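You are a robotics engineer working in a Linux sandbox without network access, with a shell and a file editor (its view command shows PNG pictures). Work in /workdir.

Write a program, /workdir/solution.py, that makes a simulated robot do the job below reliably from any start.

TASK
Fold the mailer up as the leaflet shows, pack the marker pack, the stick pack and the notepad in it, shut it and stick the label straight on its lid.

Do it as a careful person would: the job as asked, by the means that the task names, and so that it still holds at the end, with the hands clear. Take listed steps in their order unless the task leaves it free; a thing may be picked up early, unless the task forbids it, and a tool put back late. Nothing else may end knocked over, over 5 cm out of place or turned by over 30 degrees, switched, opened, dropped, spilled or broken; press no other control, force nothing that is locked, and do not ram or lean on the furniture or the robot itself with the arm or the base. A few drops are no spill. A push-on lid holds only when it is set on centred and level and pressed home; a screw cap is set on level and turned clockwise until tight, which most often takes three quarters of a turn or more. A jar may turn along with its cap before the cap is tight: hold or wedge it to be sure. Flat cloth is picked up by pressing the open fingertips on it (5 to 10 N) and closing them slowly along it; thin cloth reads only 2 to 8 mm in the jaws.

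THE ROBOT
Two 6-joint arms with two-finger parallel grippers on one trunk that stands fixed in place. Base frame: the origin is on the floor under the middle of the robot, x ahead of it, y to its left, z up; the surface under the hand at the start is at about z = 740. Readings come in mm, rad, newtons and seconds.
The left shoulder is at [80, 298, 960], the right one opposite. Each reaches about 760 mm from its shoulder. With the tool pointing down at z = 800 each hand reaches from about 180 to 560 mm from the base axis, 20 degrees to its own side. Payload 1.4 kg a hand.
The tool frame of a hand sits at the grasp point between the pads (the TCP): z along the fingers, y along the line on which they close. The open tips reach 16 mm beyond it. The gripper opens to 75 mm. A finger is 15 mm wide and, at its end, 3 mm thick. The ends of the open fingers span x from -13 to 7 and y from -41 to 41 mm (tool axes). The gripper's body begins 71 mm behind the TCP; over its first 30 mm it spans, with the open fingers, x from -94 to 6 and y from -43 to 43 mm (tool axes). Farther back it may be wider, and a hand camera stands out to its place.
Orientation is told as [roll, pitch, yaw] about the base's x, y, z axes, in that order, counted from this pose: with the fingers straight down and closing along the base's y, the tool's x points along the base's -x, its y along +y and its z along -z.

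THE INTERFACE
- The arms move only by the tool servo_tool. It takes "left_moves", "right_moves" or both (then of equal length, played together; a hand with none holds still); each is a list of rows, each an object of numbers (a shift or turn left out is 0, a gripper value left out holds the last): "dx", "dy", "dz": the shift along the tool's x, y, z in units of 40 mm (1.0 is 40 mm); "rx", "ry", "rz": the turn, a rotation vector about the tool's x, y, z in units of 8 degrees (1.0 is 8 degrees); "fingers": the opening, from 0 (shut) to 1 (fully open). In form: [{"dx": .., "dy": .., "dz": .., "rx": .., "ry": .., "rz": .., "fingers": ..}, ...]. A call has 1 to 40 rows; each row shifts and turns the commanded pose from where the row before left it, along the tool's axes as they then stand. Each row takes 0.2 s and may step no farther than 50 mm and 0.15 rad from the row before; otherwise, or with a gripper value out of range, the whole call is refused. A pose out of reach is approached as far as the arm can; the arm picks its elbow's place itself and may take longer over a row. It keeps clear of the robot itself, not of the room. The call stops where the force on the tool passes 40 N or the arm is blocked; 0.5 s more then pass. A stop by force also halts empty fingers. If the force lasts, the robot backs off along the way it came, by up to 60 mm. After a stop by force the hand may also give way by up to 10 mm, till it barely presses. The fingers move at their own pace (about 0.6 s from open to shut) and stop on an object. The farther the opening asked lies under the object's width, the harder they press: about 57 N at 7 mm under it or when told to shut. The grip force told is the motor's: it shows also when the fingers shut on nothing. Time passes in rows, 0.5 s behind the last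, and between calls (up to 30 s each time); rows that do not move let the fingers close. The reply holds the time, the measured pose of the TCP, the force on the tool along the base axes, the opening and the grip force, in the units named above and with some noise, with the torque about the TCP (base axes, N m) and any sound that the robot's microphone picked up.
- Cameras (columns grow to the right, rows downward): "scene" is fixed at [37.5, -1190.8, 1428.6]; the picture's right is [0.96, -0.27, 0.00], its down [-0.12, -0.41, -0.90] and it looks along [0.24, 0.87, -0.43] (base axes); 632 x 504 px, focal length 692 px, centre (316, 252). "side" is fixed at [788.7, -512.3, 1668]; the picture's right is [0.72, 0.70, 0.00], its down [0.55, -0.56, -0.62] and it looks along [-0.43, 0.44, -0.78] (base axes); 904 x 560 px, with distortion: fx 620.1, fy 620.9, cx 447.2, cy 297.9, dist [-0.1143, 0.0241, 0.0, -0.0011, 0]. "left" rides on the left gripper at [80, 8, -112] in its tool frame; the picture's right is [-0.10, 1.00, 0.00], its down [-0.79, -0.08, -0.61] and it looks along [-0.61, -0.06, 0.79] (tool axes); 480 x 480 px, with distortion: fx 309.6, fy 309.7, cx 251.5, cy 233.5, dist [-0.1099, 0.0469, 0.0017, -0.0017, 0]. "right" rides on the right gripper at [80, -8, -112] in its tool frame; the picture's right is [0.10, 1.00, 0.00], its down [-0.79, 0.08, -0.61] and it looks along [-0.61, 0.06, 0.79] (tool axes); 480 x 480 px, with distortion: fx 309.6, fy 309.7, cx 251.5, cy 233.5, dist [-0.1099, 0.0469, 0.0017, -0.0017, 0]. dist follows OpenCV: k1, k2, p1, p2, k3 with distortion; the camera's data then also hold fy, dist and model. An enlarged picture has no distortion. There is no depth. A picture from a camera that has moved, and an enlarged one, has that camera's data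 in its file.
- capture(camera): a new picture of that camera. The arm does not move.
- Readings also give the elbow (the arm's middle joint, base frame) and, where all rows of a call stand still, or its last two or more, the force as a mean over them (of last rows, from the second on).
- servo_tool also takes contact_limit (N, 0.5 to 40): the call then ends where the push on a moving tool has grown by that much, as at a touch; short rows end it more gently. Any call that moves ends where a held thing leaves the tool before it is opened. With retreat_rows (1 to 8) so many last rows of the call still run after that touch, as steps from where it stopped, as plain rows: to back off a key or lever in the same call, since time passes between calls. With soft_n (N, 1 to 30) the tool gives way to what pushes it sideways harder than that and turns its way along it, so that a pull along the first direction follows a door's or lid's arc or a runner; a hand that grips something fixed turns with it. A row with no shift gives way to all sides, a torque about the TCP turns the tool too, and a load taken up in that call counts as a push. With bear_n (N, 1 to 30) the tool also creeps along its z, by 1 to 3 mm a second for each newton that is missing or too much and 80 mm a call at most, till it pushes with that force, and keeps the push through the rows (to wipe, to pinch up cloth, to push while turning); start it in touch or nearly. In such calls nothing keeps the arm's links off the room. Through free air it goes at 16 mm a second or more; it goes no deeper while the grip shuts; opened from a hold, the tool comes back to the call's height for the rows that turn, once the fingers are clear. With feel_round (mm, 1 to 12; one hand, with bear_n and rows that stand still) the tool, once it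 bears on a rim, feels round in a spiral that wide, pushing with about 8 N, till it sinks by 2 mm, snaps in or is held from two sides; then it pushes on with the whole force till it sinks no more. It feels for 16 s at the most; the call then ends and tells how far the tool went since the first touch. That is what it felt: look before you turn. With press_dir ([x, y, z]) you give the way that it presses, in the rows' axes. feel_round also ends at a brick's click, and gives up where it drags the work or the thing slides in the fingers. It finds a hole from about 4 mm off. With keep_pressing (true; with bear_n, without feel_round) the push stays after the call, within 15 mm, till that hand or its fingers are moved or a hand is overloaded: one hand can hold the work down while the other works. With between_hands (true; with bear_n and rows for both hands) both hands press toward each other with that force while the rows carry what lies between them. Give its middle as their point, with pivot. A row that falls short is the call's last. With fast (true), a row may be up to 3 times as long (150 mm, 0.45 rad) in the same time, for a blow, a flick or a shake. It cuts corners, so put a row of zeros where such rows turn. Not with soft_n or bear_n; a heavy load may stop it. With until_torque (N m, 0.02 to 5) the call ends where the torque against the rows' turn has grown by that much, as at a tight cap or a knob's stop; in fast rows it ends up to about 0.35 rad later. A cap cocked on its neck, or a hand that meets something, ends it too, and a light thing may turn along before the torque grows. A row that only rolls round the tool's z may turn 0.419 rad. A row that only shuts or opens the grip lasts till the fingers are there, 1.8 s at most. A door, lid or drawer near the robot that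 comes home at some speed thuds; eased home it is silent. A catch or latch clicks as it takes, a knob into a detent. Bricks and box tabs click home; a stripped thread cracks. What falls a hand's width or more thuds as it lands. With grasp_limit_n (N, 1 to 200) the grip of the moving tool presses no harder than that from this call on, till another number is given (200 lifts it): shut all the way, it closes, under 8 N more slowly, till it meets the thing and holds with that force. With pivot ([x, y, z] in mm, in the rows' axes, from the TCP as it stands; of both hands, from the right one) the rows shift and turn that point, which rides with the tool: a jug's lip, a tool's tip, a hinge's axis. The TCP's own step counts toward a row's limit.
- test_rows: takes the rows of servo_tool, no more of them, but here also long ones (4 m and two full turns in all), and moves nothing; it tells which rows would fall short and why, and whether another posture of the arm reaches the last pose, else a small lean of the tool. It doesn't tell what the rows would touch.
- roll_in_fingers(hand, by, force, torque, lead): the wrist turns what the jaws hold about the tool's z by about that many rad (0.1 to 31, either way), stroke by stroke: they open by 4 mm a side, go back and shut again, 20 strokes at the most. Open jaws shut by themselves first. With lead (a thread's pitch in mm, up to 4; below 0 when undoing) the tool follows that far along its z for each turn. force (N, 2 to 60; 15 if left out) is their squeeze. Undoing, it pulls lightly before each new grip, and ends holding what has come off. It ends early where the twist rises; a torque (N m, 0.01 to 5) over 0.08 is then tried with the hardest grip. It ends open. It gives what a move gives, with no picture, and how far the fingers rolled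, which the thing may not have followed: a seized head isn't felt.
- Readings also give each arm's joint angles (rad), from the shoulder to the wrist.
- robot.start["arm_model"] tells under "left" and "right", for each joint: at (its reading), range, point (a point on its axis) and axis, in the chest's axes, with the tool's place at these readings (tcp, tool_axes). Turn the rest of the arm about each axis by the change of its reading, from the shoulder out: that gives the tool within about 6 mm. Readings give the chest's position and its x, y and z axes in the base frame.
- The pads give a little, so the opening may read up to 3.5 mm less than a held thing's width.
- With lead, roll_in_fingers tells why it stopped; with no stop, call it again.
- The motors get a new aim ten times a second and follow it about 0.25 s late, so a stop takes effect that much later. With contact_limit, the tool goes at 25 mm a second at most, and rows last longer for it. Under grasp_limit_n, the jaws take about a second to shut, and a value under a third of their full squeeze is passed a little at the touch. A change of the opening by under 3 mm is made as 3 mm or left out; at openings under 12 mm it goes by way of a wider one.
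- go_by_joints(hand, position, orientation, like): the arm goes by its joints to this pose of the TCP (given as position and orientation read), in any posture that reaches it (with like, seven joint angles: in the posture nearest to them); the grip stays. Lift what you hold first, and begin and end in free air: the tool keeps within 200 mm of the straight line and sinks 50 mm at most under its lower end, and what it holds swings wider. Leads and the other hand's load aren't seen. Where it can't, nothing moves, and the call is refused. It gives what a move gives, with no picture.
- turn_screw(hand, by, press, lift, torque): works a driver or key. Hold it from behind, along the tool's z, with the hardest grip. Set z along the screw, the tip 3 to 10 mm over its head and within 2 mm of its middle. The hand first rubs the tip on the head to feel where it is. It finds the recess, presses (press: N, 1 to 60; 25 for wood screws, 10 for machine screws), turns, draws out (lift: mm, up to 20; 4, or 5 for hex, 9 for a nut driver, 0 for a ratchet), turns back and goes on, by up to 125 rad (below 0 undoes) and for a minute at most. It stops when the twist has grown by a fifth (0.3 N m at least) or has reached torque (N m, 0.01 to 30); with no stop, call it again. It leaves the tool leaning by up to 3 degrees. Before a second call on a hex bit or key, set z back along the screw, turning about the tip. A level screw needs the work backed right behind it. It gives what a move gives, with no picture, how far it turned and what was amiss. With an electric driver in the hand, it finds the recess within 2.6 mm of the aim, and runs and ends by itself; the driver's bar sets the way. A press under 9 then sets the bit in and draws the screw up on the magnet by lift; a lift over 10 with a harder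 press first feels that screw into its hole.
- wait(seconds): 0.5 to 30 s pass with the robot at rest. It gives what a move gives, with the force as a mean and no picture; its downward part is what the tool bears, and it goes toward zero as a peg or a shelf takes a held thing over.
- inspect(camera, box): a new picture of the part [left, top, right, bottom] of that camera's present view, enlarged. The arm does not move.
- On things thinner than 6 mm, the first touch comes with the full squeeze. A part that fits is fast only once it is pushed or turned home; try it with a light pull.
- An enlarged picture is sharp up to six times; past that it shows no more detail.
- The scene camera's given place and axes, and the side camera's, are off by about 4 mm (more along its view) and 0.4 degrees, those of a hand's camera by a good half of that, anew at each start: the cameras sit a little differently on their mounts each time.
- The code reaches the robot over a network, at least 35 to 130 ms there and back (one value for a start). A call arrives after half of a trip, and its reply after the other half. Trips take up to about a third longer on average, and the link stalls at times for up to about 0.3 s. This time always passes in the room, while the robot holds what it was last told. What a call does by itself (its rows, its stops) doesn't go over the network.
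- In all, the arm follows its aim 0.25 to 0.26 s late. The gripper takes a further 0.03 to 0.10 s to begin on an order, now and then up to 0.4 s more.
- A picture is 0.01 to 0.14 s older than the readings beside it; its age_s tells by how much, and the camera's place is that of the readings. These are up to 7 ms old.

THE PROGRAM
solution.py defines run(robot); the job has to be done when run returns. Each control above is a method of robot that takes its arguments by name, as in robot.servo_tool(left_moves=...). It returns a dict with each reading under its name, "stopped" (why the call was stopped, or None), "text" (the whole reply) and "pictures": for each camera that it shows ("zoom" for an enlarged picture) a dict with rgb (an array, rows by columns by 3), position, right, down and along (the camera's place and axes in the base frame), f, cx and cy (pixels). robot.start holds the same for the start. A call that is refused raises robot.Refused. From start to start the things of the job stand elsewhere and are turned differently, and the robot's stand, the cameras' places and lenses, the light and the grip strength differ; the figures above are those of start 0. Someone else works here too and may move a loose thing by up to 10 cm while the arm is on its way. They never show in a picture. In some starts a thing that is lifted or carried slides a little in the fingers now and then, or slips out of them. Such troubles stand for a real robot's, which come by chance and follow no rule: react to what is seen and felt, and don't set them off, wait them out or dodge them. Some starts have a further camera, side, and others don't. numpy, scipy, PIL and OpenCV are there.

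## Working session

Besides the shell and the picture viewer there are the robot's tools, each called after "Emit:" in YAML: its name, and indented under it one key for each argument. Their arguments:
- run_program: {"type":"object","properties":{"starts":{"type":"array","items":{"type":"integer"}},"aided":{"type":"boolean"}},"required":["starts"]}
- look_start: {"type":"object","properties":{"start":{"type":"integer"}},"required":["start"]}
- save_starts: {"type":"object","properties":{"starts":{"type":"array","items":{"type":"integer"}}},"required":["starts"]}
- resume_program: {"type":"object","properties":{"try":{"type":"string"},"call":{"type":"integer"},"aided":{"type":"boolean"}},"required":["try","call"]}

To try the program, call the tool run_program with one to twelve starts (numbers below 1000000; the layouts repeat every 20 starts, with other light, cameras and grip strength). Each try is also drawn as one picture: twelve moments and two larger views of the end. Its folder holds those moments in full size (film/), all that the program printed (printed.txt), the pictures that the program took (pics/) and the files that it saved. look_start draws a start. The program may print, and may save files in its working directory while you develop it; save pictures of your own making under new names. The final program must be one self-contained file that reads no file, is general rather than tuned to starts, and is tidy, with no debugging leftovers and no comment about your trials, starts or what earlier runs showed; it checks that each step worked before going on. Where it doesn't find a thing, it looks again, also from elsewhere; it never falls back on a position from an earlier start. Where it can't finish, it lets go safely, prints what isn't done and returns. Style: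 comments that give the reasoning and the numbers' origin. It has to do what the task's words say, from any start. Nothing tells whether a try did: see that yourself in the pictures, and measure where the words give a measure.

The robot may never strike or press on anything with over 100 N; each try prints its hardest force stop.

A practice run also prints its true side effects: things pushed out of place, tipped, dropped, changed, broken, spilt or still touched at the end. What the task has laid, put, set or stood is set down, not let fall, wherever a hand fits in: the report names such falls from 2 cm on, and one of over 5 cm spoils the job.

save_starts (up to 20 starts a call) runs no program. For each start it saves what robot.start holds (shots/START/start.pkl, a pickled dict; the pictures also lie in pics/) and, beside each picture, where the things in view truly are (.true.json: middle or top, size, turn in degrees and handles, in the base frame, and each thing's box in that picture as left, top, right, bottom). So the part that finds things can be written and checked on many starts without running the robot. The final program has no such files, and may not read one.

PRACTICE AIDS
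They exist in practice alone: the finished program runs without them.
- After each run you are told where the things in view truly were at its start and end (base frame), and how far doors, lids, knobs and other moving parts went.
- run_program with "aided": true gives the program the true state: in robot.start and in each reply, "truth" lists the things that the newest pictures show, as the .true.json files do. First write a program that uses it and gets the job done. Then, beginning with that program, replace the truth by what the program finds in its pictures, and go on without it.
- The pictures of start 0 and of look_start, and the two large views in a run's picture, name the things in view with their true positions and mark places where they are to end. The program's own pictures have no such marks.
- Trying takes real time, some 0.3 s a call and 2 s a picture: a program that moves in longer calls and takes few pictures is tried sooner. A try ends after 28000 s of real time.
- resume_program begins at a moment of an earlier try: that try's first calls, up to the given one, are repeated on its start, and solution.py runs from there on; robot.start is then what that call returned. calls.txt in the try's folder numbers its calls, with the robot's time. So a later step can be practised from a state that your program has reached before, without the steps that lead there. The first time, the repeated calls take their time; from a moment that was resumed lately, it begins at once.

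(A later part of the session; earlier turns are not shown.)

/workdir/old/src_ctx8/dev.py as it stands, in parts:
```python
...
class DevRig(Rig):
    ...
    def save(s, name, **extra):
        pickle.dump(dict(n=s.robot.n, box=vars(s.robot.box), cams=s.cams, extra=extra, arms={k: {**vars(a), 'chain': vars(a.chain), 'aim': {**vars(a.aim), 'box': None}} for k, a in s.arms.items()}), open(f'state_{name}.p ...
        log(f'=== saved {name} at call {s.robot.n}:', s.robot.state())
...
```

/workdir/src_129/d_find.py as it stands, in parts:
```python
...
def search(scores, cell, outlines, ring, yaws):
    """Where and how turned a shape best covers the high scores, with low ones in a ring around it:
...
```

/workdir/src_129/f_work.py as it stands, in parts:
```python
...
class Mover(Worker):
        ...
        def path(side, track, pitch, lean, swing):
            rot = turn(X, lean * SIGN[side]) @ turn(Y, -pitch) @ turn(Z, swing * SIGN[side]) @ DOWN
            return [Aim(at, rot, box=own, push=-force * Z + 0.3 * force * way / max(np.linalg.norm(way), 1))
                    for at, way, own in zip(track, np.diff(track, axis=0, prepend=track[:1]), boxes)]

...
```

```bash
cd /workdir && cmp solution.py real_129.py && echo same && wc solution.py && python3 undef.py solution.py | grep undefined; python3 -m py_compile solution.py && echo ok; grep -nE "open\(|pickle|truth|imwrite|\.save\(|np\.load" solution.py | head -20
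```

```text
same
  2891  18801 152693 solution.py
ok
2556:    def reopen(self):
2585:                self.reopen()
```

```bash
cd /workdir && grep -nE "#.*(start [0-9]|trial|run [0-9]|earlier run|debug|TODO|tuned|seen in|layout)" solution.py | head -20; grep -n "print(" solution.py | head -60; sed -n 1,60p solution.py
```

```text
1765:def footprint(box):
1786:        x, y, _ = self.box.local(footprint(self.box)).T
2090:            print(f'The {name} slipped out of the jaws.')
2827:        print(f'The label is {off:.0f} mm from its place and {askew:.0f} degrees askew.')
2878:            print('Broke off:', why)
2891:    print('Not done: ' + '; '.join(left) if left else 'The mailer is folded, packed, shut and labelled.')
"""Folds a mailer, packs it, shuts it and labels it, with two soft arms and cameras that give no depth.

The flat blank is a known shape, so it first serves as the target on which arms and cameras are calibrated.
From then on a model of the mailer (its place and the angle of each crease) is fitted to new pictures after
every step, and the hands' ways are laid out in the mailer's frame. Lengths are in mm, forces in newtons, and
angles in degrees, except those of the joints.
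"""
import contextlib
import copy
import functools
import itertools
import re

import cv2
import numpy as np
from scipy import ndimage
from scipy.spatial.distance import cdist
from scipy.spatial.transform import Rotation

X, Y, Z = np.eye(3)
TABLE = 740.0                          # height of the table top
DOWN = np.diag([-1.0, 1.0, -1.0])      # tool axes at roll = pitch = yaw = 0
OTHER = {'left': 'right', 'right': 'left'}
POSE = ('x', 'y', 'yaw')


class Unfinished(Exception):
    """The job cannot go on; the text tells why."""


def vec(*values):
    return np.array(values, float)


def unit(v):
    return v / np.linalg.norm(v)


def cos(degrees):
    return np.cos(np.radians(degrees))


def sin(degrees):
    return np.sin(np.radians(degrees))


def turn(axis, degrees=None):
    """Rotation matrix about an axis, or of a rotation vector in rad."""
    axis = np.asarray(axis, float)
    return cv2.Rodrigues(axis if degrees is None else unit(axis) * np.radians(degrees))[0]


def turn_vector(rotation):
    return Rotation.from_matrix(rotation).as_rotvec()


def wrap(degrees):
    return (degrees + 180) % 360 - 180
```

```bash
cd /workdir && ls -dt */ | head -20; ls -dt */*129* *129* 2>/dev/null | head -30
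```

```text
__pycache__/
runs/
src_129/
v/
src_128/
src_126/
src_125/
src_124/
src_123b/
src_122/
src/
src_119/
src_116/
src_105/
old/
shots/
pics/
start0/
runs/129_start224
runs/129_start232
runs/129_start229
runs/129_start230
runs/129_start236
runs/129_start240
runs/129_start227
runs/129_start225
runs/129_start233
runs/129_start235
runs/129_start253
runs/129_start243
src_129
real_129.py
runs/106_start129
```

```bash
cd /workdir && ls runs/129_start232 runs/129_start232/film; cat runs/129_start232/printed.txt; grep -niE "force|block|stop" runs/129_start232/calls.txt | cut -c1-220 | head -30; head -5 runs/129_start232/calls.txt | cut -c1-250; wc -l runs/129_start232/calls.txt; for d in runs/129_start*; do echo "== $d"; tail -3 $d/printed.txt; done
```

```text
runs/129_start232:
calls.txt
film
film.png
pics
printed.txt
solution.py

runs/129_start232/film:
00_0s.png
01_50s.png
02_98s.png
03_175s.png
04_322s.png
05_501s.png
06_703s.png
07_979s.png
08_1215s.png
09_1504s.png
10_1762s.png
11_2141s.png
The label is 4 mm from its place and 5 degrees askew.
The mailer is folded, packed, shut and labelled.
1 2.6 s servo_tool
2 5.3 s servo_tool
3 5.4 s capture
4 5.5 s capture
5 5.6 s capture
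1069 runs/129_start232/calls.txt
== runs/129_start224
The marker pack slipped out of the jaws.
The label is 4 mm from its place and 1 degrees askew.
The mailer is folded, packed, shut and labelled.
== runs/129_start225
The label is 0 mm from its place and 3 degrees askew.
The mailer is folded, packed, shut and labelled.
== runs/129_start227
The label is 2 mm from its place and 1 degrees askew.
The mailer is folded, packed, shut and labelled.
== runs/129_start229
The label is 4 mm from its place and 2 degrees askew.
The mailer is folded, packed, shut and labelled.
== runs/129_start230
The label is 1 mm from its place and 1 degrees askew.
The mailer is folded, packed, shut and labelled.
== runs/129_start232
The label is 4 mm from its place and 5 degrees askew.
The mailer is folded, packed, shut and labelled.
== runs/129_start233
The label is 1 mm from its place and 1 degrees askew.
The mailer is folded, packed, shut and labelled.
== runs/129_start235
The label is 5 mm from its place and 1 degrees askew.
The mailer is folded, packed, shut and labelled.
== runs/129_start236
The label is 1 mm from its place and 2 degrees askew.
The mailer is folded, packed, shut and labelled.
== runs/129_start240
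The label is 3 mm from its place and 1 degrees askew.
The mailer is folded, packed, shut and labelled.
== runs/129_start243
The label is 5 mm from its place and 1 degrees askew.
The mailer is folded, packed, shut and labelled.
== runs/129_start253
The label is 3 mm from its place and 1 degrees askew.
The mailer is folded, packed, shut and labelled.
```

```bash
cd /workdir && python3 -c "
from PIL import Image
import glob
im=Image.open('runs/129_start232/film.png'); print(im.size)
im=Image.open('runs/129_start232/film/11_2141s.png'); print(im.size)
"; ls runs/129_start232/pics | tail -8
```

```text
(1280, 1000)
(640, 400)
968_zoom.json
968_zoom.png
975_right.json
975_right.png
976_zoom.json
976_zoom.png
977_zoom.json
977_zoom.png
```

View /workdir/runs/129_start232/film.png

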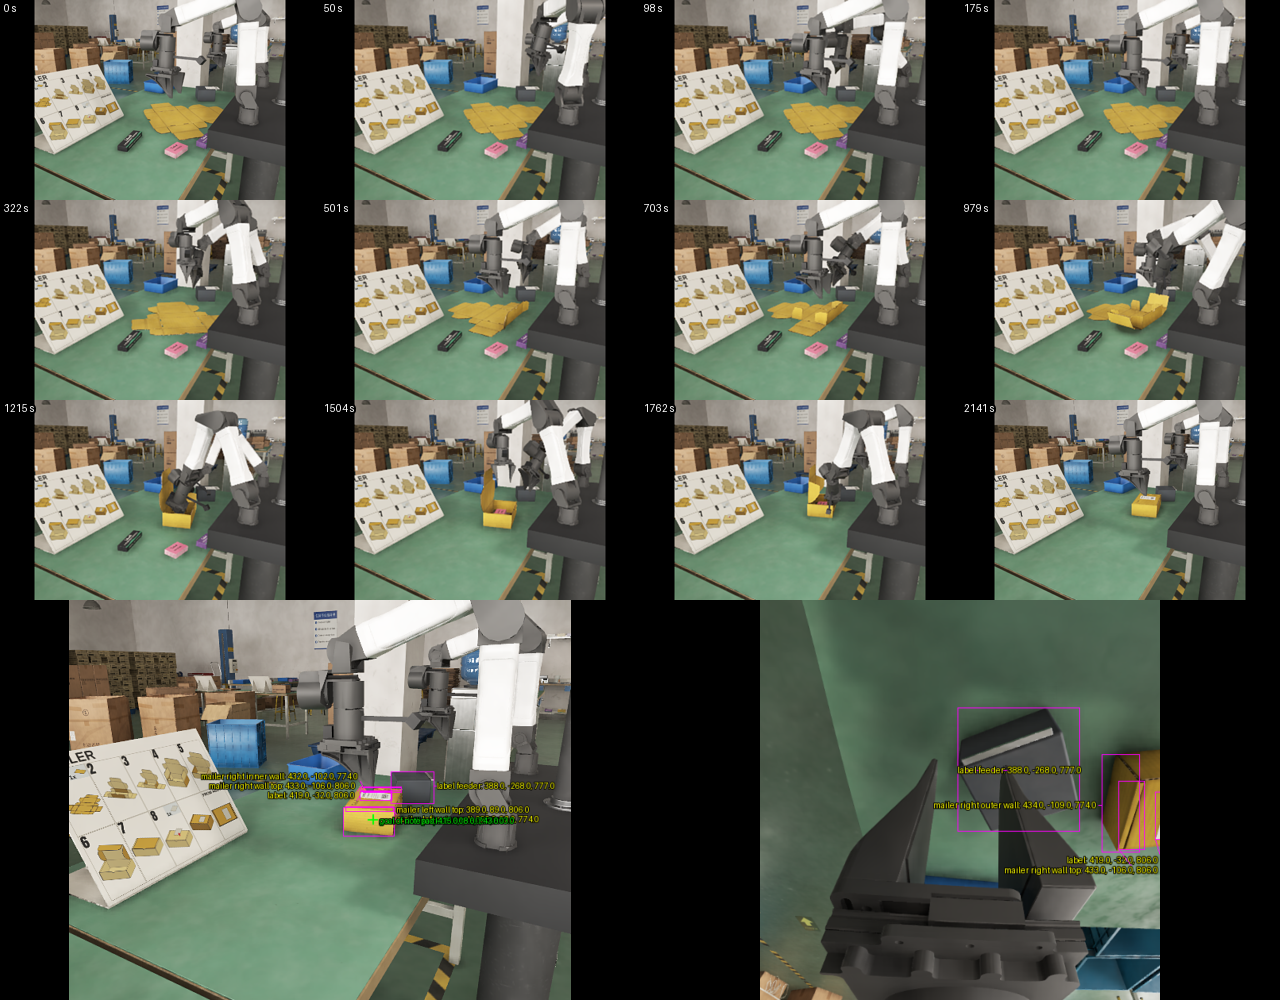

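```bash
cd /workdir && python3 - <<'E'
from PIL import Image, ImageDraw
import glob, os, re
ds=sorted(glob.glob('runs/129_start*'))
W=400
sheet=Image.new('RGB',(4*W,3*W))
sheet2=Image.new('RGB',(4*W,3*320))
for i,d in enumerate(ds):
    ps=sorted(glob.glob(d+'/pics/*.png'), key=lambda p:int(os.path.basename(p).split('_')[0]))
    hand=[p for p in ps if re.search('(left|right)\.png',p)]
    print(d,[os.path.basename(p) for p in ps[-6:]])
    im=Image.open(hand[-1]).convert('RGB'); im.thumbnail((W,W))
    ImageDraw.Draw(im).text((4,4),d[-3:]+' '+os.path.basename(hand[-1]),fill=(255,0,0))
    sheet.paste(im,((i%4)*W,(i//4)*W))
    f=Image.open(d+'/film.png').convert('RGB').crop((69,600,571,1000)); f.thumbnail((W,320))
    ImageDraw.Draw(f).text((4,4),d[-3:],fill=(255,0,0))
    sheet2.paste(f,((i%4)*W,(i//4)*320))
sheet.save('v/end129_hand.png'); sheet2.save('v/end129_scene.png')
E
```

```text
runs/129_start224 ['1197_right.png', '1200_right.png', '1203_left.png', '1206_right.png', '1207_zoom.png', '1208_zoom.png']
runs/129_start225 ['1100_right.png', '1103_right.png', '1106_left.png', '1110_right.png', '1111_zoom.png', '1112_zoom.png']
runs/129_start227 ['1109_right.png', '1112_right.png', '1115_left.png', '1118_right.png', '1119_zoom.png', '1120_zoom.png']
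runs/129_start229 ['1183_right.png', '1186_right.png', '1189_left.png', '1192_right.png', '1193_zoom.png', '1194_zoom.png']
runs/129_start230 ['1116_right.png', '1119_right.png', '1122_left.png', '1125_right.png', '1126_zoom.png', '1127_zoom.png']
runs/129_start232 ['1119_right.png', '1122_right.png', '1125_left.png', '1128_right.png', '1129_zoom.png', '1130_zoom.png']
runs/129_start233 ['1124_right.png', '1127_right.png', '1130_left.png', '1134_right.png', '1135_zoom.png', '1136_zoom.png']
runs/129_start235 ['1131_right.png', '1134_right.png', '1137_left.png', '1140_right.png', '1141_zoom.png', '1142_zoom.png']
runs/129_start236 ['1147_right.png', '1150_right.png', '1153_left.png', '1156_right.png', '1157_zoom.png', '1158_zoom.png']
runs/129_start240 ['1133_right.png', '1136_right.png', '1139_left.png', '1142_right.png', '1143_zoom.png', '1144_zoom.png']
runs/129_start243 ['1067_right.png', '1070_right.png', '1073_left.png', '1076_right.png', '1077_zoom.png', '1078_zoom.png']
runs/129_start253 ['1114_right.png', '1117_right.png', '1120_left.png', '1124_right.png', '1125_zoom.png', '1126_zoom.png']<stdin>:9: SyntaxWarning: invalid escape sequence '\.'
```

View /workdir/v/end129_hand.png

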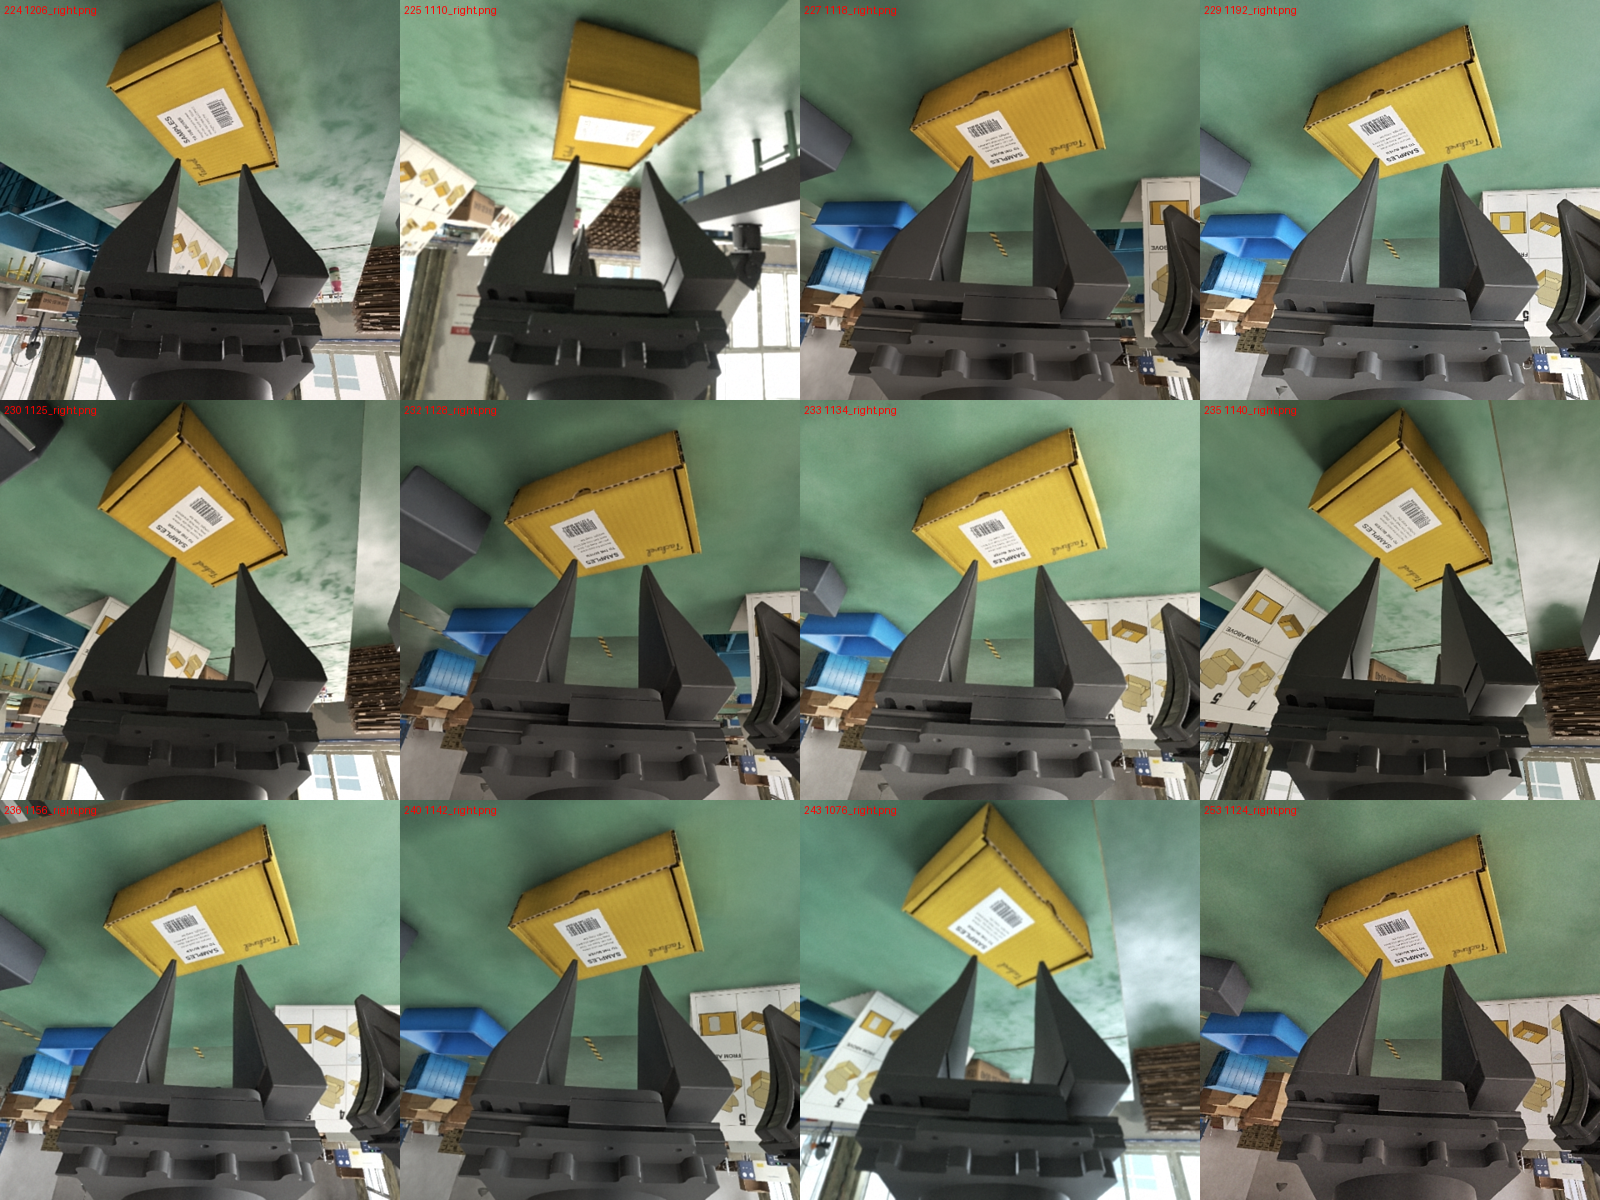

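View /workdir/v/end129_scene.png

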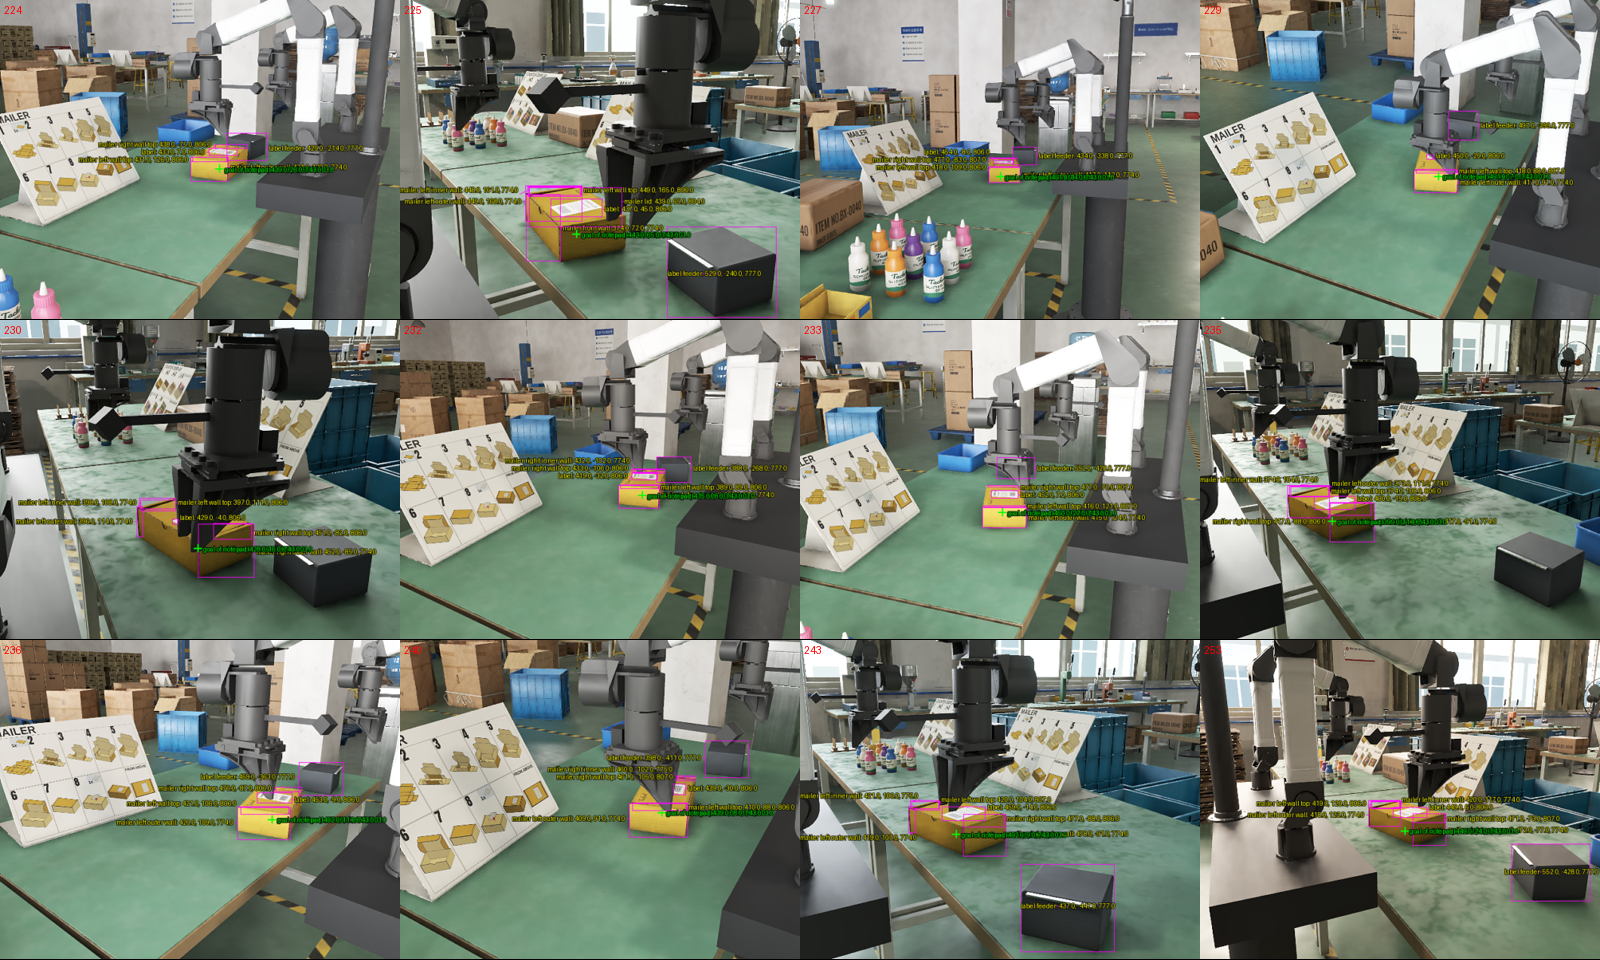

